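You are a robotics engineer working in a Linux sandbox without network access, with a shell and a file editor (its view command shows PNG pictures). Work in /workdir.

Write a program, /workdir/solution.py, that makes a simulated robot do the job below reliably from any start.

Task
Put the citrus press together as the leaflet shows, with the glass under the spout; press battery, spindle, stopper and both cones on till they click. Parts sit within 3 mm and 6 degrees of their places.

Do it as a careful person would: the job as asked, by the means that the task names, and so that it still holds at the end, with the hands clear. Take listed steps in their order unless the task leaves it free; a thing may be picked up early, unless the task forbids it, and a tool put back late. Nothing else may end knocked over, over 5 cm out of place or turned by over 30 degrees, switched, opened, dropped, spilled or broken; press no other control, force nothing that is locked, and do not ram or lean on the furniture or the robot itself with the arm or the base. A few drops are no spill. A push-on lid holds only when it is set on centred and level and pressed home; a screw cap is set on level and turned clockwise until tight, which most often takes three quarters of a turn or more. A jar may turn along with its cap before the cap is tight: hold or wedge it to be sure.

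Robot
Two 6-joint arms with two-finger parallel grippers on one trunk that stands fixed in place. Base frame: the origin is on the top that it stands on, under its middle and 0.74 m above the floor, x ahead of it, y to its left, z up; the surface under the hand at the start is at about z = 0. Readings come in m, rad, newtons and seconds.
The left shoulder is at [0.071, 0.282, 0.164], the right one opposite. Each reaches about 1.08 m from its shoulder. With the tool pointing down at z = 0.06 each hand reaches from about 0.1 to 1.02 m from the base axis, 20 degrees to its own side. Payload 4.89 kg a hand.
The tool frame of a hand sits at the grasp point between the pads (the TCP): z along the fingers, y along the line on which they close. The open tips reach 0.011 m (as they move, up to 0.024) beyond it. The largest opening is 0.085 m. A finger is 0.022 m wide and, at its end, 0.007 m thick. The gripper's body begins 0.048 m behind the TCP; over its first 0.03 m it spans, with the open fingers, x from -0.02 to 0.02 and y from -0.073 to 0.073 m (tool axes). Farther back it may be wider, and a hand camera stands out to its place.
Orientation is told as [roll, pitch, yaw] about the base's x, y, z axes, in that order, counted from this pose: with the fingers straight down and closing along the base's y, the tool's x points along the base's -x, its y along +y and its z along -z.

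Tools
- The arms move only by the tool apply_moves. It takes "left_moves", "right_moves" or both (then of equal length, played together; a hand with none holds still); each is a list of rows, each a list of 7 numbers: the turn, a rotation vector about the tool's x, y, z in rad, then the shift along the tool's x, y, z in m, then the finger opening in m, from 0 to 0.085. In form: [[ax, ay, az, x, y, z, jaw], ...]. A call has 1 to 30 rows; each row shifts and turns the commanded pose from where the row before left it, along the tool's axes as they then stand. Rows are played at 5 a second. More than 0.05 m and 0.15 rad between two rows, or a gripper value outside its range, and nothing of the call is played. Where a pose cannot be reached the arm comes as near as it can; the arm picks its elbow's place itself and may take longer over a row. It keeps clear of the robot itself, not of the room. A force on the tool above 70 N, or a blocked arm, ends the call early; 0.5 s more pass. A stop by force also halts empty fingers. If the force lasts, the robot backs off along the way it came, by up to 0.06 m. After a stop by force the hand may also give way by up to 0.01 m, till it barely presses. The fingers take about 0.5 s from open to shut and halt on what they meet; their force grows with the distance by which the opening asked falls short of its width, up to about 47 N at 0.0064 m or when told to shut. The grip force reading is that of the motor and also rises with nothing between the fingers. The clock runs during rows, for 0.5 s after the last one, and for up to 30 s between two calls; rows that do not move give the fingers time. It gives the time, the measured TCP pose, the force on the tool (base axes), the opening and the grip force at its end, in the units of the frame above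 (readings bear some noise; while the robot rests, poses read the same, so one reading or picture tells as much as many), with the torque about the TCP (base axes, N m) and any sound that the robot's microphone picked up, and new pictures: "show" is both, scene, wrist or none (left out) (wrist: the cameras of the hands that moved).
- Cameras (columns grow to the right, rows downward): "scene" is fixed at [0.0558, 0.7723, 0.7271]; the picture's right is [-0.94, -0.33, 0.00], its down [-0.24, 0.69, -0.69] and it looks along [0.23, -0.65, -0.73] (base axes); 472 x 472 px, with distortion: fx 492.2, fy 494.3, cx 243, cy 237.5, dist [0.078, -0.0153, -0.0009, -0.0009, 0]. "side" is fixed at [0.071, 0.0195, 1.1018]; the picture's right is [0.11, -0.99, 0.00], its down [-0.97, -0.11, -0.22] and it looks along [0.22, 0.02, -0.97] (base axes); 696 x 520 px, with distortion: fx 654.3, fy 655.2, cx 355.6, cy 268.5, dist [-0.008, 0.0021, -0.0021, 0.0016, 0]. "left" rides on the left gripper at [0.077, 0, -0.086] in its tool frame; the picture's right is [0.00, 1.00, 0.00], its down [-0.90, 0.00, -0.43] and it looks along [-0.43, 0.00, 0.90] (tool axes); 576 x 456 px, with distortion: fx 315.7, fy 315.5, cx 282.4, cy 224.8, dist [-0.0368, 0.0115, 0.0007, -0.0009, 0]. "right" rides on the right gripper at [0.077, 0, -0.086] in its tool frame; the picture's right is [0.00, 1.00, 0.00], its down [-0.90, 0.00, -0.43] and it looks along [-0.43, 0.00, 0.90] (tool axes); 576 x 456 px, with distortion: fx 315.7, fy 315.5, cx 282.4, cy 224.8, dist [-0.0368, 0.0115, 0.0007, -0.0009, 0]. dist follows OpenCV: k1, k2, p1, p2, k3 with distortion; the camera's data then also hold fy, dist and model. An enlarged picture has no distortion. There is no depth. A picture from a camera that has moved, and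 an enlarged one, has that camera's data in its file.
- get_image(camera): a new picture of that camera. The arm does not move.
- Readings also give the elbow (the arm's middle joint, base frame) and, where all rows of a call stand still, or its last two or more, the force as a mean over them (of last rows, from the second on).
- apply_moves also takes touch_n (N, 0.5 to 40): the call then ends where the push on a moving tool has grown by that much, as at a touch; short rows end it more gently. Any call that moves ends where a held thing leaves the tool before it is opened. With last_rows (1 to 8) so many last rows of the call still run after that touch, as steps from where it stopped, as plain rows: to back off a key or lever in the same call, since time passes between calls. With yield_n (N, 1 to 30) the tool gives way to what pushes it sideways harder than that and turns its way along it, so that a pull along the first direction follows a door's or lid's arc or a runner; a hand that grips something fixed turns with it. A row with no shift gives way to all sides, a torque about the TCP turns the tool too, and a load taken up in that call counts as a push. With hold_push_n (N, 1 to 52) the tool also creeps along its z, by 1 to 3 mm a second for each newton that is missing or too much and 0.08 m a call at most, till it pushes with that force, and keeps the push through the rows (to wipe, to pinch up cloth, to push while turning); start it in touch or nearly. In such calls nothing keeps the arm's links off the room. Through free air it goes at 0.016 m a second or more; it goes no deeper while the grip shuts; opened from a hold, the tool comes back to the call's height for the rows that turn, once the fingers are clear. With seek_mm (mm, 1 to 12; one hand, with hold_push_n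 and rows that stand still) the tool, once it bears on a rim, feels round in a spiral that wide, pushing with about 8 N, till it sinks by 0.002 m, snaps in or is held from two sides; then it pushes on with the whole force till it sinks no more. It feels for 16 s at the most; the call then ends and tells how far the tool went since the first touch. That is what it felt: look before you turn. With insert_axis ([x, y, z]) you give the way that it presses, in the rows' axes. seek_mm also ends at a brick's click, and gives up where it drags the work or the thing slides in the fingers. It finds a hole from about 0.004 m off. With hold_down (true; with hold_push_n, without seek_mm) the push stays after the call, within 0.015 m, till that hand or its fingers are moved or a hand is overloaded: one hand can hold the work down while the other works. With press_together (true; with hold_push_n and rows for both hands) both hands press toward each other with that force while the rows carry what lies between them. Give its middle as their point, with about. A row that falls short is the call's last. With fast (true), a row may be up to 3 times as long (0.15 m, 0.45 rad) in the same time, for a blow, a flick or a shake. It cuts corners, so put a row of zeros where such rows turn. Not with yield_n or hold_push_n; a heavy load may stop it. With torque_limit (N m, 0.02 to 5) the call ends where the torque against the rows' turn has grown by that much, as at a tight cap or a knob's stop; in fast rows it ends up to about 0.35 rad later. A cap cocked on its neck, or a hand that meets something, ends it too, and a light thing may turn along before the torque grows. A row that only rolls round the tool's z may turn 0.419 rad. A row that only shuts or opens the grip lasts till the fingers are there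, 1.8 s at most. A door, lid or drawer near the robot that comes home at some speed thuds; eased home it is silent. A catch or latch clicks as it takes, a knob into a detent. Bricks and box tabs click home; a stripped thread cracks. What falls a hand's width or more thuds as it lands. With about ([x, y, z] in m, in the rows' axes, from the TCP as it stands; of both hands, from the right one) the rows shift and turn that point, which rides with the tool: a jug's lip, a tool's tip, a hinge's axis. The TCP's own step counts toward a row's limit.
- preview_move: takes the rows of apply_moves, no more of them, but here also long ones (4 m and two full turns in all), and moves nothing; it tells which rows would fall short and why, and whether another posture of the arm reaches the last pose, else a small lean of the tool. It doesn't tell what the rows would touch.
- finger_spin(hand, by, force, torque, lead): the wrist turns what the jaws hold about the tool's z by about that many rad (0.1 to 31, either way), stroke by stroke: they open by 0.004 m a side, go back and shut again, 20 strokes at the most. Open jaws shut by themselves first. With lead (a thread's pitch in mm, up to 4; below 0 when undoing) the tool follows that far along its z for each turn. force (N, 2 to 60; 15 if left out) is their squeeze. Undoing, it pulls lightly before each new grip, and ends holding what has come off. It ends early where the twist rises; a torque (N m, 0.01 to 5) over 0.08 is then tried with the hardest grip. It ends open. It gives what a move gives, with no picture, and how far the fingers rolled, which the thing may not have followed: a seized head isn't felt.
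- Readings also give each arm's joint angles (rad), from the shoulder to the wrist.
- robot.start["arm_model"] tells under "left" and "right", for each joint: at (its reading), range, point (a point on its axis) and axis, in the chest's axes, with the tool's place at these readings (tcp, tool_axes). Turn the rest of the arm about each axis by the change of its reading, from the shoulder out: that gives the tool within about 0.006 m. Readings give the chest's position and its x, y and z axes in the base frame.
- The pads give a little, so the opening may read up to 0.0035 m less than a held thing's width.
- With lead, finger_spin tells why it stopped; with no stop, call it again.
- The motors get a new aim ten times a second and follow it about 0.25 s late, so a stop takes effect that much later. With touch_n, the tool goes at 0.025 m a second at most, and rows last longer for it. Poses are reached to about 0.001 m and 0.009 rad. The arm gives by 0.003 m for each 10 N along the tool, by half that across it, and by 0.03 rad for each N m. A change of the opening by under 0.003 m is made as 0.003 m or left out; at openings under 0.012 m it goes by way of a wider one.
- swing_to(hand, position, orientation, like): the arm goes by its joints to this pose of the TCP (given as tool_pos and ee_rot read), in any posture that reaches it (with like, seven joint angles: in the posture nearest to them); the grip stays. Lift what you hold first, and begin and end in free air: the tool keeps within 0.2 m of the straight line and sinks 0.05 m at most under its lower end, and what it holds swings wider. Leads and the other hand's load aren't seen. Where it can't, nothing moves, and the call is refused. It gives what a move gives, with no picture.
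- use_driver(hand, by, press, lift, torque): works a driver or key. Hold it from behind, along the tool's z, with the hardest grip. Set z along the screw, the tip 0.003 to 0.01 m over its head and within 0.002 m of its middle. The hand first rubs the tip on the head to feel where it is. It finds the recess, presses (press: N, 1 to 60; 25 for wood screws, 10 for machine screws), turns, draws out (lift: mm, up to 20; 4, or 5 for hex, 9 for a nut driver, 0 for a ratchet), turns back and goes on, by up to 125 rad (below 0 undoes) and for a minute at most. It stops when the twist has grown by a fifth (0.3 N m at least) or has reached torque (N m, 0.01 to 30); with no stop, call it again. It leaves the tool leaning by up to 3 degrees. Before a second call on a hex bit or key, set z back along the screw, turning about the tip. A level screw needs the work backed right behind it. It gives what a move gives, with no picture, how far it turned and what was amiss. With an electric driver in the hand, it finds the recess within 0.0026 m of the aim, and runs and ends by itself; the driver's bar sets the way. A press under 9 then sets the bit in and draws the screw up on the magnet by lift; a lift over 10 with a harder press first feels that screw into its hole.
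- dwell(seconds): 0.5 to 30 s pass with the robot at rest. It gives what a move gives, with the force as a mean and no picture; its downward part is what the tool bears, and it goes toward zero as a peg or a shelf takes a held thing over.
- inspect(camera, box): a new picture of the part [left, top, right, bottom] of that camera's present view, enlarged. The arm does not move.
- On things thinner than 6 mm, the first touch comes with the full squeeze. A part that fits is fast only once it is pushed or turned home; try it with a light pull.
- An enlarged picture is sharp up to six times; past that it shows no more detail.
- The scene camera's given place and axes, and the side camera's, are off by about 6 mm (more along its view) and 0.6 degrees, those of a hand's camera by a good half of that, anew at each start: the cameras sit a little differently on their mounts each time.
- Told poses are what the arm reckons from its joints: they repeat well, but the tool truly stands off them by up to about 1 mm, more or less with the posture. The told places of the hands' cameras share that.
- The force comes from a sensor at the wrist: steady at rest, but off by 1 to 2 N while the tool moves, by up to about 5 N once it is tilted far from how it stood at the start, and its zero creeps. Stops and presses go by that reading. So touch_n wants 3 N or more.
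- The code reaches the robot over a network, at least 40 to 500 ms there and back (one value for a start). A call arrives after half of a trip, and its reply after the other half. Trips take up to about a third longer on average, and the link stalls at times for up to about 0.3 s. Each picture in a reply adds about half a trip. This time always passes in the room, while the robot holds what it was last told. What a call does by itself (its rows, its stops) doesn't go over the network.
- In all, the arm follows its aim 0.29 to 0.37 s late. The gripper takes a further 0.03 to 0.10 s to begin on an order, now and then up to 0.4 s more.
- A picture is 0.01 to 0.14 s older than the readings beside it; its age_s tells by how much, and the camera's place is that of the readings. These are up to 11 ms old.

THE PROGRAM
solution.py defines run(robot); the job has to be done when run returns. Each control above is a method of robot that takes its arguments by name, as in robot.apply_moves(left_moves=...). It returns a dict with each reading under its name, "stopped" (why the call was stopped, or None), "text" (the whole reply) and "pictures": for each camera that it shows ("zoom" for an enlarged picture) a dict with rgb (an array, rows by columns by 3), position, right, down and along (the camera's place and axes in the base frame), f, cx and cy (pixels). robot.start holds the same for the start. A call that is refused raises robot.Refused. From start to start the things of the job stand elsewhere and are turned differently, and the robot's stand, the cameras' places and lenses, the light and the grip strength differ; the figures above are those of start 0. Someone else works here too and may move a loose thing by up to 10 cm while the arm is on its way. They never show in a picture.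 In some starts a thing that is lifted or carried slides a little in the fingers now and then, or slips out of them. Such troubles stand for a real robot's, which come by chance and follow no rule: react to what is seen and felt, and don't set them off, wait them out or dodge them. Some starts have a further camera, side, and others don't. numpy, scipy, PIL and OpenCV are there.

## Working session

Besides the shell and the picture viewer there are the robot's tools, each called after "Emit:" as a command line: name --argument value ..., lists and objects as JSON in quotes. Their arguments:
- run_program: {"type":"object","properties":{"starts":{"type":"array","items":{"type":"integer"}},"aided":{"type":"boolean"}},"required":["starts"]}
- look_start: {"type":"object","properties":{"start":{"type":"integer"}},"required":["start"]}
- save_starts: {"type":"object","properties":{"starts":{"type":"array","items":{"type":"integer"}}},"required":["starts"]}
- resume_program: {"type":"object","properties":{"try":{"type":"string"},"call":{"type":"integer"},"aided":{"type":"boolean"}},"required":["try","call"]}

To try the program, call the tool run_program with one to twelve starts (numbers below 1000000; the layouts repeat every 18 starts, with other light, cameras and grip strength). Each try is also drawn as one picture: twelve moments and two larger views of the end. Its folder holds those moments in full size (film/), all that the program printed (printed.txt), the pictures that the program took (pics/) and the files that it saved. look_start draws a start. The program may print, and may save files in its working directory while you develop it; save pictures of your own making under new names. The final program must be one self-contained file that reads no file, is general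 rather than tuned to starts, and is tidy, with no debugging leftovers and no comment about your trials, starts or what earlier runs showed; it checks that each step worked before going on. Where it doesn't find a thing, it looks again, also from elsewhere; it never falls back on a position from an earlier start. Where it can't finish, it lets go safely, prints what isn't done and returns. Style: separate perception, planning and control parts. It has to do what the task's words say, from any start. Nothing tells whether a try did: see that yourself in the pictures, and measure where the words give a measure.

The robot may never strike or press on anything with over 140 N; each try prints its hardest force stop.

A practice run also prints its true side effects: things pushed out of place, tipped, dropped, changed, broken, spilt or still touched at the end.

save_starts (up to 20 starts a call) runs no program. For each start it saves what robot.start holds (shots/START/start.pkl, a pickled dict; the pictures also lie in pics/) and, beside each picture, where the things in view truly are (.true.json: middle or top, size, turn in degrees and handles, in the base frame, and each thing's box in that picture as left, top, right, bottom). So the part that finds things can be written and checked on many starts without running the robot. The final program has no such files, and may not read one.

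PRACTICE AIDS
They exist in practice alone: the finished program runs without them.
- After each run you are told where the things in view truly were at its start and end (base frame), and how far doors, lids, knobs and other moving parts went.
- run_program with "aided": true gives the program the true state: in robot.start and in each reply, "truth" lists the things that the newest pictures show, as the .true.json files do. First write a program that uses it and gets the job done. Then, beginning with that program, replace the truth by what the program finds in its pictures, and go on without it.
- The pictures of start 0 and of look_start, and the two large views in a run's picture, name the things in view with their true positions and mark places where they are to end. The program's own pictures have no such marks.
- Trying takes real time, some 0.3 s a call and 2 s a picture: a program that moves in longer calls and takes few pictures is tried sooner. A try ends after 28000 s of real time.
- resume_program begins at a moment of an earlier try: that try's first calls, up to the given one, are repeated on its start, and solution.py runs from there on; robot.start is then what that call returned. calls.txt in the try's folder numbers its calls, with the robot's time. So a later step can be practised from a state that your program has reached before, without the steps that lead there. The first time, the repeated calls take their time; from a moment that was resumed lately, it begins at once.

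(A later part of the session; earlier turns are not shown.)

```bash
cd /workdir/dev; cat s5_control.py s6_scout.py
```

```text
# ======================================================================================
# Control: the arms with their grippers and cameras
# ======================================================================================

class Setback(Exception):
    """A step didn't go as planned; it may be tried again."""


class Arm:
    ROW_SHIFT, ROW_TURN = 0.048, 0.145

    def __init__(self, robot, hand, chain):
        self.robot, self.hand, self.chain = robot, hand, chain
        self.mount, self.lens = Mount(), robot.start["pictures"][hand]
        self.picture_size = np.array(self.lens["rgb"].shape[1::-1], float)
        self.jaw, self.load = JAW_MAX, None
        self.heard_click = False
        self.note(robot.start)
        self.aim = self.pose

    def note(self, reply):
        turn = Rotation.from_euler("xyz", reply[f"{self.hand}_ee_rot"]).as_matrix()
        self.pose = frame(reply[f"{self.hand}_tool_pos"], turn @ DOWN)
        self.joints = np.delete(np.array(reply[f"{self.hand}_joint angles"], float), 2)
        self.force = np.array(reply[f"{self.hand}_force"], float)
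        self.opening, self.squeeze = reply[f"{self.hand}_opening"], reply[f"{self.hand}_grip_force"]
        self.heard_click |= any(word in str(reply.get("heard")) for word in ("snap", "click"))
        return reply

    def play(self, poses, **options):
        """Command a run of tool poses, one a row. Returns why it was stopped, or None."""
        for first in range(0, len(poses), 30):
            rows = []
            for pose in poses[first:first + 30]:
                step = inv(self.aim) @ pose
                rows.append([*rotvec(step[:3, :3]).tolist(), *step[:3, 3].tolist(), float(self.jaw)])
                self.aim = pose
            reply = self.note(self.robot.apply_moves(**{f"{self.hand}_moves": rows}, **options))
            trace(self, rows, options, reply)  # DEV
            if "left the tool" in str(reply["stopped"]):
                self.load = None
            distance, angle = gap(self.aim, self.pose)
            if reply["stopped"] or distance > 0.02 or angle > 0.1:
                self.aim = self.pose
                return reply["stopped"] or "the arm fell short"
        return None

    def line(self, goal, step=ROW_SHIFT, **options):
        distance, angle = gap(self.aim, goal)
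        count = max(1, math.ceil(distance / step), math.ceil(angle / self.ROW_TURN))
        return self.play([between(self.aim, goal, (k + 1) / count) for k in range(count)], **options)

    def feel(self, goal, force=6.0, step=5 * MM):
        """Go straight to goal, slowly, and stop at a touch."""
        return self.line(goal, step, touch_n=force)

    def push_down(self, force, **options):
        """Bear straight down with a force, from a touch."""
        return self.play([self.aim] * 4, hold_push_n=force, insert_axis=(-self.aim[2, :3]).tolist(), **options)

    def follow(self, postures, goal):
        """Go through postures by the joints and end at the tool pose goal."""
        corners = [self.joints, *postures]
        fine = self.chain.forward(np.concatenate([np.linspace(a, b, 2 + int(np.abs(b - a).max() / 0.008))
                                                  for a, b in zip(corners, corners[1:])]))
        poses = [self.aim]
        for last, pose in zip(fine, [*fine[1:], goal]):
            distance, angle = gap(poses[-1], pose)
            if distance > self.ROW_SHIFT or angle > self.ROW_TURN:
                poses.append(last)
        return self.play(poses[1:] + [goal])

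    def set_jaw(self, opening):
        self.jaw = min(max(opening, 0.0), JAW_MAX)
        return self.play([self.aim] * 2)

    def rest(self):
        """Stand still until the readings are steady."""
        self.play([self.aim] * 2)
        self.aim = self.pose

    def above(self, pose):
        return self.pose[2, 3] - pose[2, 3]

    def grips(self, grip):
        """Whether the fingers bear on something as wide as this grip."""
        return self.squeeze > 6 and self.opening > 1.5 * MM and abs(self.opening - grip.width * MM) < 4.5 * MM

    def picture(self, low, high, masked):
        """An enlarged picture that holds the pixels from low to high."""
        span = self.picture_size * max(((high - low) / self.picture_size).max(), 0.25)
        corner = np.clip((low + high - span) / 2, 0, self.picture_size - span)
        reply = self.robot.inspect(camera=self.hand, box=[int(v) for v in (*corner, *(corner + span))])
        return View(reply["pictures"]["zoom"], self.mount, self.pose, masked)

    def look_wide(self):
        """A picture of all that the fingers leave open."""
        self.rest()
        masked = [(finger_shape(self.opening), self.pose)]
        if self.load:
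            masked.append((self.load.part.shape, self.pose @ self.load.in_tool))
        return self.picture(self.picture_size * [0.16, 0], self.picture_size * [0.83, 0.667], masked)

    def look(self, points, fingers_masked=True):
        """A picture that just holds these points."""
        self.rest()
        local = apply(inv(self.pose @ self.mount.pose), points)
        pixels = local[:, :2] / np.maximum(local[:, 2:], 0.02) * self.lens["f"] + [self.lens["cx"], self.lens["cy"]]
        low, high = np.clip([pixels.min(0) - 22, pixels.max(0) + 22], 0, self.picture_size)
        return self.picture(low, high, [(finger_shape(self.opening), self.pose)] * fingers_masked)


class Rig:
    """Both arms, and their moves through free air. One works while the other is parked."""

    def __init__(self, robot, world):
        self.planner = Planner(world, robot.start)
        self.arms = {hand: Arm(robot, hand, self.planner.chains[hand]) for hand in HANDS}

    @property
    def loaded(self):
        """The arm that holds a part, or None."""
        return next((arm for arm in self.arms.values() if arm.load), None)

    def go(self, arm, goal):
        other = self.arms[other_hand(arm.hand)]
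        posture = arm.chain.inverse(goal)[0]
        route = None if np.isnan(posture[0]) else self.planner.route(
            arm.hand, arm.joints, posture, arm.opening, arm.load, other.joints)
        if route is None:
            raise Setback("there is no free way for the arm")
        stop = arm.follow(route, goal)
        if stop:
            self.planner.world.caution = min(self.planner.world.caution + 0.01, 0.03)
            raise Setback(stop)

    def unfold(self):
        """Take both arms from where they start, high over the table, to their parking places."""
        for arm in self.arms.values():
            arm.line(shifted(arm.pose, 0.1 * Z))
        for arm in self.arms.values():
            arm.follow([PARKED], arm.chain.forward(PARKED)[0])

    def park(self, arm):
        if effort(arm.joints, PARKED) > 0.1:
            self.go(arm, arm.chain.forward(PARKED)[0])

    def take_turn(self, hand):
        self.park(self.arms[other_hand(hand)])
        return self.arms[hand]


# ======================================================================================
# Looking round: where to take pictures, and what they tell of the table
# ======================================================================================

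# Where the left camera looks for an overview: y of the target, azimuth, elevation, distance.
STATIONS = ((0.26, 180, 85, 0.48), (0.26, 105, 73, 0.47), (0.26, 265, 62, 0.47), (0.26, 180, 106, 0.48),
            (0.0, 180, 80, 0.48), (0.0, 92, 60, 0.47))
SEARCH_ORDER = ("small cone", "large cone", "battery", "seal ring", "stopper", "collector", "sieve", "drip dish",
                "dust cover", "spindle", "glass")


class Scout:
    def __init__(self, rig, world):
        self.rig, self.world = rig, world
        self.surveys = 0

    def overview(self, hand):
        """Wide pictures of one half of the table and its middle, from other places each time."""
        arm, side, views = self.rig.take_turn(hand), 1 if hand == "left" else -1, []
        if not arm.load:
            arm.jaw = JAW_MAX
        veer, nearer = ((0, 0), (25, 0.05), (-25, 0.08))[self.surveys % 3]
        for y, azimuth, elevation, distance in STATIONS:
            target = np.array([0.32, y if side > 0 or not y else -y - 0.07, 0])
            tool = looking_at(target, side * math.radians(azimuth + veer), math.radians(elevation), distance - nearer)
            if self.rig.planner.posture_slack(hand, tool, self.world.obstacles())[1][0] > 0:
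                self.rig.go(arm, tool)
                views.append(arm.look_wide())
                if not arm.mount.anchored and not arm.load:
                    arm.mount.anchor(arm.look(apply(arm.pose, PAD_EDGES.points), fingers_masked=False))
        if not self.surveys:
            arm.mount.align(views)
        return views

    def survey(self):
        """Look over the whole table and bring all that is known of it up to date."""
        world = self.world
        views = [view for hand in HANDS for view in self.overview(hand)]
        keep(views, "survey")  # DEV
        self.surveys += 1
        base = Fit(frame(), 0.0) if world.base is None else fit(BASE, world.base, views, LEVEL, world.hiders(BASE))
        if base.score < 1.5 * SURE:
            base = max(base, find_base(views), key=lambda f: f.score)
        log("base", base.score, where(base.pose))  # DEV
        if base.score < SURE:
            raise Setback("the base isn't to be seen")
        world.base = base.pose
        world.boards = find_boards(views, world.press())
        world.leaflet = find_leaflet(views, world.press())
        world.right_end = min([world.right_end, find_right_end(views) + 0.012]
                              + [board[1, 3] - 0.36 for board in world.boards])
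        earlier, world.loose = world.loose, {}
        for name, pose in earlier.items():
            found = settle(PART[name], pose, views, world.hiders())
            if found.score > 1.25 * SURE:
                world.loose[name] = found.pose
        held = self.rig.loaded.load.part.name if self.rig.loaded else None
        for name in SEARCH_ORDER:
            if name == "spindle":
                world.sockets = []
                world.sockets = find_sockets(views, world.hiders(), world.boards)
            if name != held and name not in world.loose and name not in world.fitted:
                found = find_part(PART[name], views, world.hiders())
                log(name, found.score, where(found.pose))  # DEV
                if found.score > 0.7 * SURE:
                    world.loose[name] = found.pose
        world.current = True

    def examine(self, arm, shape, pose, count=2, distance=0.19):
        """Close pictures of a shape from different sides, which hold it however it is turned about its axis."""
        views, points = [], np.concatenate([shape.points @ rot(k * np.pi / 2 * Z) for k in range(4)])
        for tool in self.rig.planner.viewpoints(arm.hand, arm.joints, shape, pose, count, distance + shape.radius / 2,
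                                                arm.opening, self.world.hiders(shape)):
            self.rig.go(arm, tool)
            views.append(arm.look(apply(pose, points)))
        return views

    def measure(self, arm, part, pose):
        """Look closely at a loose part. Unless it plainly lies as thought, other ways of lying are tried."""
        views, hiders = self.examine(arm, part.shape, pose), self.world.hiders(part.shape)
        found = settle(part, pose, views, hiders)
        if views and found.score < CERTAIN and apply(pose, part.shape.points)[:, 2].min() < 0.02:
            place = apply(pose, part.shape.middle)
            found = max(found, find_part(part, views, hiders, around(place, 0.04), enough=CERTAIN), key=lambda f: f.score)
        if part.symmetry == 1:
            found = turned_to_spout(part, found, views, hiders)
        log("close look", found.score, where(found.pose), change(pose, found.pose))  # DEV
        snap(views, [(part.shape, found.pose)], part.name + " look")  # DEV
        return found

    def search(self, arm, part, place):
        """Look for a part round the place where it last was, and on the press. Tells whether it was found."""
        world, reach = self.world, 0.14
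        patch = Shape(cylinder(reach / MM, 0, 40))
        views = self.examine(arm, patch, frame([*place[:2], 0]), 3, 0.26)
        found = find_part(part, views, world.hiders(), around(place, reach + 0.02), enough=CERTAIN)
        if found.score < 1.25 * SURE and np.linalg.norm(world.base[:2, 3] - place[:2]) < reach:
            found = max(found, self.on_the_press(part, views), key=lambda f: f.score)
        log("search", found.score, where(found.pose))  # DEV
        snap(views, [(part.shape, found.pose)], part.name + " search")  # DEV
        if found.score > SURE and misplacement(part, inv(world.base) @ found.pose)[0] < 8 * MM:
            world.fitted[part.name] = inv(world.base) @ found.pose
        elif found.score > SURE:
            world.loose[part.name] = found.pose
        return found.score > SURE

    def on_the_press(self, part, views):
        """The best guess at a part that has fallen into its seat, or onto the press."""
        world, hiders = self.world, self.world.hiders()
        seat = seat_pose(part, world.base)
        fits = [fit(part.shape, shifted(seat, share * part.entry * MM * Z), views, ASKEW, hiders) for share in (0, 0.5, 1)]
        tops = [PART[name].seat[2] + 3 for name in ("collector", "sieve") if name in world.fitted]
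        floors = [((0, 0, max(tops + [100])), 0.06), ((100, 0, 21 if "glass" in world.fitted else 14), 0.035)]
        for middle, reach in floors:
            middle = apply(world.base, np.array(middle) * MM)
            fits.append(find_part(part, views, hiders, around(middle, reach), middle[2]))
        return max(fits, key=lambda f: f.score)

    def follow_base(self, views, hiders=()):
        """Measure the base anew in pictures that show some of it."""
        world = self.world
        found = refit(BASE, shifted(world.base, -world.base[2, 3] * Z), views, freedom((1.5, 1.5, 0.4), (0, 0, 0.7)),
                      freedom((6, 6, 0), (0, 0, 4)), [*world.hiders(BASE), *hiders])
        log("base", found.score, found.count, change(world.base, found.pose))  # DEV
        if found.count > 20 and found.score < 0.7 * SURE:
            world.current = False
            raise Setback("the base isn't where it was")
        world.base = found.pose

    def follow_load(self, arm, view):
        """Measure anew how the part lies in the fingers."""
        load, axes = arm.load, view.tool[:3, :3]
        found = refit(load.part.shape, view.tool @ load.in_tool, [view], freedom((1, 0.6, 0.7), (1, 2, 1), axes),
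                      freedom((5, 1, 5), (3, 10, 4), axes))
        log("in hand", found.score, found.count, change(load.in_tool, inv(view.tool) @ found.pose))  # DEV
        seen = found.score > 0.7 * SURE
        if not arm.grips(load.transfer.grip) and (arm.squeeze < 3 or not seen):
            snap([view], [(load.part.shape, found.pose)], "lost")  # DEV
            arm.load = None
            raise Setback("it is no longer in the hand")
        if seen:
            load.in_tool = inv(view.tool) @ found.pose

    def seat(self, part, views, hiders):
        """The part's seat, centred on the part that takes it as the views show that."""
        world = self.world
        self.follow_base(views, hiders)
        seat = seat_pose(part, world.base)
        if part.onto == "base":
            return seat
        taker = PART[part.onto]
        found = fit(taker.shape, world.base @ world.fitted[taker.name], views, freedom((1, 1, 0.5), (0, 0, 1)),
                    [*world.hiders(taker.shape), *hiders])
        log(taker.name, found.score, found.count, change(world.base @ world.fitted[taker.name], found.pose))  # DEV
        if found.score > SURE:
            seat[:2, 3] = apply(found.pose, (np.array(part.seat) - taker.seat) * MM)[:2]
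        return seat

    def check_fitted(self, arm, part):
        """Measure how a part sits on the press. Tells whether it is there at all."""
        world = self.world
        seat = frame(np.array(part.seat) * MM)
        shown = Shape(cylinder(max(part.shape.radius / MM, 45), 0, part.height / MM), clear=(0,))
        views = self.examine(arm, shown, world.base @ seat)
        self.follow_base(views)
        hiders = world.hiders(part.shape)
        found = refit(part.shape, world.base @ world.fitted[part.name], views, freedom((1, 1, 2), (1, 1, 2)),
                      freedom((4, 4, 6), (7, 7, 5)), hiders)
        if part.symmetry == 1:
            found = turned_to_spout(part, found, views, hiders)
        world.fitted[part.name] = inv(world.base) @ found.pose
        log("seated", found.score, where(world.fitted[part.name]))  # DEV
        snap(views, [(part.shape, found.pose), (BASE, world.base)], part.name + " seated")  # DEV
        return found.score > 1.15 * SURE
```

```bash
cd /workdir/dev; cat s7_job.py; cat dev.py drop.py
```

```text
# ======================================================================================
# The job
# ======================================================================================

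MOST_SETBACKS = 9                       # for one part


class Job:
    def __init__(self, robot):
        self.world = World()
        self.rig = Rig(robot, self.world)
        self.scout = Scout(self.rig, self.world)
        self.done = []
        self.last_seen = None           # the arm that last had the part in view, and the part's place
        self.misses = 0                 # how often the part has failed to go in

    def grasp_planner(self, part):
        return GraspPlanner(self.rig.planner, part)

    # ---- taking a part

    def lose_sight(self, arm, part):
        self.last_seen = arm, self.world.loose.pop(part.name)[:3, 3]
        return Setback("it isn't where it was")

    def plan_closely(self, part):
        """Look at a loose part from nearby, with the hand that is to take it, and plan the transfer."""
        world = self.world
        transfer = self.grasp_planner(part).plan(world.loose[part.name])
        arm = self.rig.take_turn(transfer.hand if transfer else HANDS[int(world.loose[part.name][1, 3] < 0)])
        arm.jaw = JAW_MAX
        found = self.scout.measure(arm, part, world.loose[part.name])
        if found.score < SURE:
            raise self.lose_sight(arm, part)
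        world.loose[part.name] = found.pose
        planner = self.grasp_planner(part)
        transfer = planner.plan(found.pose, [arm.hand]) or planner.plan(found.pose, [other_hand(arm.hand)])
        if transfer is None:
            raise Setback("there is no way to take it")
        log("plan", show_transfer(transfer))  # DEV
        return transfer

    def pick(self, part):
        world, transfer = self.world, self.plan_closely(part)
        arm, pose, grip = self.rig.take_turn(transfer.hand), world.loose[part.name], transfer.grip
        world.shunned.append((arm.hand, transfer.pick))
        arm.jaw = transfer.opening
        self.rig.go(arm, backed(transfer.pick, APPROACH))
        view = arm.look(apply(pose, part.shape.points))
        check = refit(part.shape, pose, [view], freedom((1, 1, 0.3), (0, 0, 1)), freedom((6, 6, 0), (0, 0, 10)),
                      world.hiders(part.shape))
        log("pre-grasp", check.score, change(pose, check.pose))  # DEV
        snap([view], [(part.shape, check.pose)], part.name + " pre")  # DEV
        if check.score < 0.7 * SURE:
            raise self.lose_sight(arm, part)
        if np.linalg.norm(apply(check.pose, part.shape.points) - apply(pose, part.shape.points), axis=1).mean() > 4 * MM:
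            world.loose[part.name] = check.pose
            raise Setback("it has been moved")
        grasp = check.pose @ inv(pose) @ transfer.pick
        arm.feel(grasp)
        if gap(arm.pose, grasp)[0] > 3 * MM:
            arm.line(backed(grasp, APPROACH), 0.012)
            raise Setback("the fingers don't get to it")
        arm.set_jaw((grip.width - grip.squeeze) * MM)
        if not arm.grips(grip):
            arm.set_jaw(transfer.opening)
            arm.line(backed(grasp, APPROACH), 0.012)
            raise Setback("the fingers didn't close on it")
        world.shunned.pop()
        planned, in_tool = inv(transfer.pick) @ pose, inv(arm.pose) @ check.pose
        arm.load = Load(part, shifted(in_tool, (planned - in_tool)[1, 3] * Y), transfer, planned)
        self.last_seen = arm, world.loose.pop(part.name)[:3, 3]
        stop = arm.line(raised(grasp, RISE * Z), 0.008) or arm.line(lifted(grasp), 0.015)
        if stop:
            raise Setback(stop)

    # ---- bringing it on

    def bring(self, arm):
        """Take a held part to its seat or to a rest, by a new plan if the old one no longer holds."""
        load = arm.load
        if not load.as_planned:
            transfer = self.grasp_planner(load.part).onward(load, seat_allowed=self.misses % 3 < 2)
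            if transfer is None:
                self.put_back(arm)
                raise Setback("there is no way on with this grasp")
            log("new plan", show_transfer(transfer))  # DEV
            load.transfer, load.planned = transfer, load.in_tool
        try:
            self.insert(arm) if load.transfer.rest is None else self.put_down(arm)
        except Setback:
            if load.as_planned:
                self.world.shunned.append((arm.hand, load.transfer.place))
            load.planned = None
            self.last_seen = arm, apply(arm.pose, load.in_tool[:3, 3])
            raise

    def look_at_load(self, arm, *more):
        """A picture of the held part and of more points; it tells anew how the part lies in the fingers."""
        view = arm.look(np.concatenate([apply(arm.pose @ arm.load.in_tool, arm.load.part.shape.points), *more]))
        if arm.load is None:
            raise Setback("it is no longer in the hand")
        self.scout.follow_load(arm, view)
        return view

    def tool_for(self, arm, seat):
        """The tool pose, turned least from the present one, that has the held part in its seat."""
        part, held = arm.load.part, arm.pose @ arm.load.in_tool
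        if part.turns_over and held[2, 2] < 0:
            held = held @ frame(part.height * Z, DOWN)
        if part.symmetry:
            goal = min(alike_poses(part, seat), key=lambda pose: gap(pose, held)[1])
        else:
            goal = frame(seat[:3, 3], rot(turn_between(held[:3, 2], seat[:3, 2])) @ held[:3, :3])
        return goal @ inv(held) @ arm.pose

    def insert(self, arm):
        world, load, part = self.world, arm.load, arm.load.part
        high, hover, clear = way_in(part, world.base)
        self.rig.go(arm, raised(load.transfer.place, high))
        above, views = arm.aim, []
        try:
            for offset in (hover, clear):
                views.append(self.look_at_load(arm, apply(seat_pose(part, world.base), part.shape.points * [1, 1, 0]),
                                               apply(world.base, BASE.solids[2].corners())))
                loads = [(load.part.shape, view.tool @ load.in_tool) for view in views]
                seat = self.scout.seat(part, views, loads)
                snap(views[-1:], world.press() + loads[-1:], part.name + " hover")  # DEV
                if not load.as_planned:
                    raise Setback("it has slid in the fingers")
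                goal = self.tool_for(arm, seat)
                goal = raised(goal, drop_offset(part, goal, seat))
                if arm.feel(raised(goal, offset)):
                    raise Setback("it met something on its way in")
            self.lower(arm, part, goal)
            if part.onto != "base":
                self.straighten(arm, raised(goal, (seat_pose(part, world.base) - seat)[:3, 3]))
            if part.clicks:
                self.press(arm, goal)
            if arm.load is None and not arm.heard_click:
                raise Setback("it is no longer in the hand")
        except Setback:
            arm.line(shifted(arm.aim, max(above[2, 3] - arm.aim[2, 3] - 0.03, 0) * Z), 0.01)
            arm.line(above, 0.015)
            raise
        world.fitted[part.name] = inv(world.base) @ seat
        if part.clicks and arm.heard_click:
            self.done.append(part.name)
        self.let_go(arm)
        if part.drop:
            self.centre(part, (goal - seat)[:3, 3])

    def lower(self, arm, part, goal):
        """From just over its seat, feel the held part in."""
        def caught():
            return arm.load and not arm.heard_click and arm.above(goal) > max(2.0, part.entry / 2) * MM

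        arm.heard_click, bottom = False, raised(goal, (-8 if part.clicks else 0 if part.drop else -1) * MM * Z)
        arm.feel(bottom, 6, 3 * MM)
        log("touch at", (arm.pose - goal)[:3, 3] / MM, "force", arm.force)  # DEV
        if caught() and part.clicks:
            arm.feel(bottom, 11, 2 * MM)
            log("firmer at", (arm.pose - goal)[:3, 3] / MM, "force", arm.force)  # DEV
        if caught():
            arm.push_down(20 if part.clicks else 9, seek_mm=min(4 + 2 * self.misses, 8))
            log("seek at", (arm.pose - goal)[:3, 3] / MM, arm.heard_click)  # DEV
        if caught():
            self.misses += 1
            raise Setback("it doesn't go in")

    def straighten(self, arm, goal):
        """With the held part, draw the loose one that takes it to its proper place on the base."""
        shift = (goal - arm.pose)[:3, 3] * [1, 1, 0]
        if arm.load and np.linalg.norm(shift) > MM:
            arm.aim = arm.pose
            arm.feel(shifted(arm.aim, shift + 0.5 * MM * Z), 4, MM)
            log("straighten", shift / MM, "to", (arm.pose - goal)[:3, 3] / MM)  # DEV

    def press(self, arm, goal):
        """Press the held part down, harder each time, till it clicks."""
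        for force in (15, 25, 36):
            if arm.load and not arm.heard_click and arm.above(goal) > -7 * MM:
                arm.feel(shifted(arm.aim, -(arm.above(goal) + (6 + 0.35 * force) * MM) * Z), force, 2 * MM)
                log("press", force, "at", (arm.pose - goal)[:3, 3] / MM, "force", arm.force, arm.heard_click)  # DEV

    def let_go(self, arm):
        release = arm.load.transfer.grip.release if arm.load else arm.opening + 8 * MM
        arm.load = None
        arm.set_jaw(release)
        arm.line(backed(arm.aim, APPROACH), 0.012)

    def set_down(self, arm, goal):
        """Lower the held part from above to the tool pose goal, till it bears, and leave it there."""
        load = arm.load
        arm.line(raised(goal, RISE * Z), 0.015)
        arm.feel(raised(goal, -5 * MM * Z), 4, 3 * MM)
        log("down at", (arm.pose - goal)[:3, 3] / MM, "force", arm.force)  # DEV
        self.world.loose[load.part.name] = arm.pose @ load.in_tool
        self.misses += self.misses % 3 == 2
        self.let_go(arm)

    def put_down(self, arm):
        load = arm.load
        self.rig.go(arm, raised(load.transfer.place, LIFT * Z))
        view = self.look_at_load(arm)
        snap([view], [(load.part.shape, view.tool @ load.in_tool)], load.part.name + " held")  # DEV
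        if not load.as_planned:
            raise Setback("it has slid in the fingers")
        self.set_down(arm, self.tool_for(arm, load.transfer.rest))

    def put_back(self, arm):
        """Leave the held part where it was taken from."""
        pick = arm.load.transfer.pick
        self.rig.go(arm, lifted(pick))
        self.set_down(arm, pick)

    # ---- making sure of it

    def press_home(self, part):
        """Press a part that stands in its seat with the shut fingertips. Tells whether it clicked."""
        pose = self.world.base @ self.world.fitted[part.name]
        plan = self.grasp_planner(part).pressing(apply(pose, part.height * Z))
        if plan is None:
            raise Setback("there is no way to press it")
        arm, tool = self.rig.take_turn(plan[0]), plan[1]
        arm.jaw = 0.0
        self.rig.go(arm, raised(tool, APPROACH * Z))
        arm.rest()
        arm.heard_click = False
        if arm.feel(raised(tool, -0.012 * Z), 6, 3 * MM):
            for force in (32, 42, 52):
                if not arm.heard_click:
                    arm.push_down(force)
                    log("fingertips", force, "at", (arm.pose - tool)[:3, 3] / MM, arm.force, arm.heard_click)  # DEV
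        arm.line(raised(tool, APPROACH * Z), 0.012)
        return arm.heard_click

    def centre(self, part, side):
        """Close the fingers round a part that hangs off its seat toward a side, so that it slips home."""
        world, narrow = self.world, 2 * part.shape.high[0] + MM
        seat, wide = seat_pose(part, world.base), narrow + 0.028
        plan = self.grasp_planner(part).centring(seat, side * [1, 1, 0], wide, narrow)
        if plan is None:
            raise Setback("there is no way to centre it")
        arm, tool = self.rig.take_turn(plan[0]), plan[1]
        arm.jaw = wide
        self.rig.go(arm, raised(tool, LIFT * Z))
        view = arm.look(apply(world.base, BASE.solids[2].corners()))
        self.scout.follow_base([view])
        snap([view], world.press(), part.name + " centre")  # DEV
        tool = raised(tool, (seat_pose(part, world.base) - seat)[:3, 3])
        if not arm.feel(tool):
            for opening in (narrow + 0.016, narrow + 0.01, narrow + 0.005, narrow, narrow + 0.012):
                arm.set_jaw(opening)
        arm.line(raised(tool, LIFT * Z), 0.012)

    def secure(self, part):
        """See that a part that was left on the press sits right, or else have it taken off again."""
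        world, arm = self.world, self.last_seen[0]
        arm = self.rig.take_turn(arm.hand)
        if not self.scout.check_fitted(arm, part):
            self.last_seen = arm, (world.base @ world.fitted.pop(part.name))[:3, 3]
            raise Setback("it isn't in its seat")
        aside, up, angle = misplacement(part, world.fitted[part.name])
        if part.clicks and aside < 3 * MM and up < part.entry * MM / 2 and angle < 8:
            if not self.press_home(part):
                raise Setback("it doesn't click")
        elif part.drop and (angle > 4 or up > 2.5 * MM):
            pose = world.base @ world.fitted[part.name]
            lean = pose[:3, 2] * np.sign(pose[2, 2])
            self.centre(part, apply(pose, part.shape.middle) - world.base[:3, 3] + 0.02 * lean)
            raise Setback("it sat askew")
        elif aside > 2.3 * MM or abs(up) > 3 * MM or angle > 4:
            world.loose[part.name] = world.base @ world.fitted.pop(part.name)
            raise Setback("it sits askew")
        self.done.append(part.name)

    # ---- the order of things

    def find(self, part):
        arm, place = self.last_seen or (None, None)
        if arm is None or not self.scout.search(self.rig.take_turn(arm.hand), part, place):
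            self.world.current = False
            raise Setback("it isn't to be seen")

    def step(self, part):
        if not self.world.current:
            self.scout.survey()
        elif self.rig.loaded:
            self.bring(self.rig.take_turn(self.rig.loaded.hand))
        elif part.name in self.world.fitted:
            self.secure(part)
        elif part.name in self.world.loose:
            self.pick(part)
        else:
            self.find(part)

    def assemble(self, part):
        """Bring one part on. Tells whether that worked."""
        log("=====", part.name)  # DEV
        setbacks = 0
        for _ in range(5 * MOST_SETBACKS):
            if part.name in self.done or setbacks > MOST_SETBACKS:
                break
            try:
                checkpoint(self)  # DEV
                self.step(part)
            except Setback as setback:
                print(f"{part.name}: {str(setback)[:90]}")
                log("SETBACK", setback)  # DEV
                setbacks += 1
        self.last_seen, self.misses = None, 0
        self.world.shunned, self.world.caution = [], 0.0
        return part.name in self.done

    def withdraw(self):
        """Leave the hands empty and clear of the press."""
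        for arm in sorted(self.rig.arms.values(), key=lambda arm: arm.load is None):
            try:
                if arm.load:
                    self.put_back(arm)
                self.rig.park(arm)
            except Setback as setback:
                print(f"The {arm.hand} arm stays where it is: {setback}")


def run(robot):
    robot = Counting(robot)  # DEV
    job = Job(robot)
    restore(job)  # DEV
    job.rig.unfold()
    for part in PARTS:
        if not job.assemble(part):
            break
    job.withdraw()
    missing = [part.name for part in PARTS if part.name not in job.done]
    print("Not put on: " + ", ".join(missing) if missing else "The press is put together.")
    finish_dev(job)  # DEV


import pickle, os, time as _time
np.set_printoptions(precision=2, suppress=True, linewidth=170)
_LOG = open("log.txt", "w", buffering=1); _TR = open("trace.txt", "w", buffering=1); _N = [0, 0, 0.0]; _T0 = _time.time()
_KEPT = open("kept.pkl", "wb"); _CK = open("states.pkl", "wb"); _RESUME = None  # RESUME
class Counting:
    def __init__(s, robot):
        s.robot = robot; s.start = robot.start; s.Refused = robot.Refused; s.reply = {k: v for k, v in robot.start.items() if k.startswith(("left_", "right_"))}
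        if _RESUME:
            s.saved = next(st for st in reversed(unpickle(_RESUME[0] + "/states.pkl")) if st["call"] == _RESUME[1])
            s.start = {**s.saved["start"], **{k: v for k, v in robot.start.items() if k != "pictures"}}; _N[1] = _RESUME[1]
            if "left_tool_pos" not in robot.start: s.start.update(s.saved["reply"])
    def __getattr__(s, k):
        def call(**a):
            r = getattr(s.robot, k)(**a); _N[1] += 1
            if "left_tool_pos" in r: s.reply = {k: v for k, v in r.items() if k.startswith(("left_", "right_"))}
            return r
        return call
def unpickle(f):
    out = []
    with open(f, "rb") as h:
        try:
            while True: out.append(pickle.load(h))
        except (EOFError, pickle.UnpicklingError): return out
def checkpoint(job):
    robot = job.rig.arms["left"].robot; arms = {}
    for h, a in job.rig.arms.items():
        l = a.load
        arms[h] = dict(mount=a.mount.pose, anchored=a.mount.anchored, jaw=a.jaw, aim=a.aim, load=l and dict(
            name=l.part.name, in_tool=l.in_tool, planned=l.planned,
            transfer={**l.transfer.__dict__, "grip": l.part.grips.index(l.transfer.grip)}))
    start = {k: v for k, v in robot.start.items() if k != "pictures"}
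    start["pictures"] = {h: {**robot.start["pictures"][h], "rgb": np.zeros(robot.start["pictures"][h]["rgb"].shape[:2] + (0,))} for h in HANDS}
    pickle.dump(dict(call=_N[1], start=start, reply=getattr(robot, "reply", {}), world=job.world.__dict__, arms=arms, done=job.done, surveys=job.scout.surveys,
                     last=job.last_seen and (job.last_seen[0].hand, job.last_seen[1])), _CK); _CK.flush(); log("@")
def restore(job):
    if not _RESUME: return
    st = job.rig.arms["left"].robot.saved; job.world.__dict__.update(st["world"]); job.done = st["done"]; job.scout.surveys = st["surveys"]
    job.last_seen = st["last"] and (job.rig.arms[st["last"][0]], st["last"][1]); job.rig.unfold = lambda: None
    for h, d in st["arms"].items():
        a = job.rig.arms[h]; a.mount.pose, a.mount.anchored, a.jaw, a.aim = d["mount"], d["anchored"], d["jaw"], d["aim"]; l = d["load"]
        if l:
            p = PART[l["name"]]
            a.load = Load(p, l["in_tool"], Transfer(**{**l["transfer"], "grip": p.grips[l["transfer"]["grip"]]}), l["planned"])
    if len(_RESUME) > 2:
        globals()["PARTS"] = PARTS[:[p.name for p in PARTS].index(_RESUME[2]) + 1]
def log(*a):
    print("%4d %5.0f" % (_N[1], _N[2]), *["%.2f" % x if isinstance(x, (float, np.floating)) else x for x in a], file=_LOG)
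def trace(arm, rows, options, reply):
    _N[2] = reply["time"]
    extra = {k: v for k, v in reply.items() if not k.startswith(("left", "right", "chest", "stopped ")) and k not in ("text", "pictures", "time", "truth") and v is not None}
    if "stopped" in extra: extra["stopped"] = extra["stopped"].replace("the force on the tool changed by as much as was asked; the commanded pose now lies on the row's line, as far along as the tool got", "touch")
    print(_N[1], arm.hand, len(rows), {k: v for k, v in options.items() if k != "insert_axis"}, "jaw %.1f open %.1f grip %.0f" % (arm.jaw / MM, arm.opening / MM, reply[arm.hand + "_grip_force"]),
          "pos", arm.pose[:3, 3] / MM, "err", (arm.pose - arm.aim)[:3, 3] / MM, "F", arm.force, extra or "", file=_TR)
    if not reply["stopped"] and gap(arm.aim, arm.pose)[0] > 0.012: print("   TEXT", reply["text"][:900].replace("\n", " | "), "ROWS", np.array(rows)[:6].round(3).tolist(), file=_TR)
def where(p): return "%s tilt %.1f yaw %.1f" % ((p[:3, 3] / MM).round(1), np.degrees(angle_between(p[:3, 2], Z)), np.degrees(heading(p[:3, 0])))
def change(a, b): return "d%s r%s" % (((b - a)[:3, 3] / MM).round(1), np.degrees(rotvec(b[:3, :3] @ a[:3, :3].T)).round(1))
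def show_transfer(t): return "%s %.1f w%d open %.0f tilt %.0f/%.0f %s" % (t.hand, t.cost, t.grip.width, t.opening / MM, np.degrees(np.arccos(min(1, -t.pick[2, 2]))), np.degrees(np.arccos(min(1, -t.place[2, 2]))), "seat" if t.rest is None else "rest " + where(t.rest))
def keep(views, label, things=()):
    pickle.dump(dict(label=label, call=_N[1], things=[(next((p.name for p in PART.values() if p.shape is s), "base" if s is BASE else "?"), T) for s, T in things],
                     views=[dict(png=cv2.imencode(".png", v.rgb)[1], f=v.focal, c=v.centre, mount=v.mount.pose, tool=v.tool, open=cv2.imencode(".png", v.open_area)[1]) for v in views]), _KEPT); _KEPT.flush()
def snap(views, things, label):
    keep(views, label, things)
    for v in views:
        im = v.rgb.copy(); im[v.open_area == 0] = im[v.open_area == 0] * 0.8 + [30, 0, 30]
        for sh, T in things:
            for p in v.outline(sh, T, max(0.0012, sh.radius / 35), [t for t in things if t[0] is not sh]).pixels:
                cv2.circle(im, (int(p[0] * 8), int(p[1] * 8)), 6, (0, 255, 0), -1, cv2.LINE_AA, 3)
        _N[0] += 1; cv2.imwrite("v%03d_%d_%s.jpg" % (_N[0], _N[1], label.replace(" ", "_")), im[::-1, ::-1, ::-1])
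def finish_dev(job):
    log("real time", _time.time() - _T0)

# practice only: let each part go once at a random place of its way
_dropped = set(); _R = np.random.default_rng(int(_time.time() * 1000) % 100000); _play = Arm.play; _follow = Arm.follow
def follow(self, postures, goal):
    if not self.load or self.load.part.name in _dropped: return _follow(self, postures, goal)
    _dropped.add(self.load.part.name); got = []
    self.play = lambda poses: got.extend(poses); _follow(self, postures, goal); del self.play
    k = int(_R.integers(0, len(got))); rows = []; jaw = min(self.opening + 0.012, JAW_MAX)
    for j, pose in enumerate((got + got[-1:] * 2)[:k + 3][:30]):
        step = inv(self.aim) @ pose; self.aim = pose
        rows.append([*rotvec(step[:3, :3]).tolist(), *step[:3, 3].tolist(), float(self.jaw if j < min(k, 27) else jaw)])
    self.note(self.robot.apply_moves(**{f"{self.hand}_moves": rows})); self.aim = self.pose; self.jaw = jaw
    log("DROP", k, len(got), where(got[k] @ self.load.in_tool)); self.load = None
    return "dropped"
Arm.follow = follow
_assemble = Job.assemble
def assemble(self, part):
    if not _assemble(self, part):
        log("FAILED", part.name); print("FAILED", part.name)
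        if self.rig.loaded: self.withdraw()
        return part.name not in ("collector", "spindle")
    return True
Job.assemble = assemble
MOST_SETBACKS = 5
```

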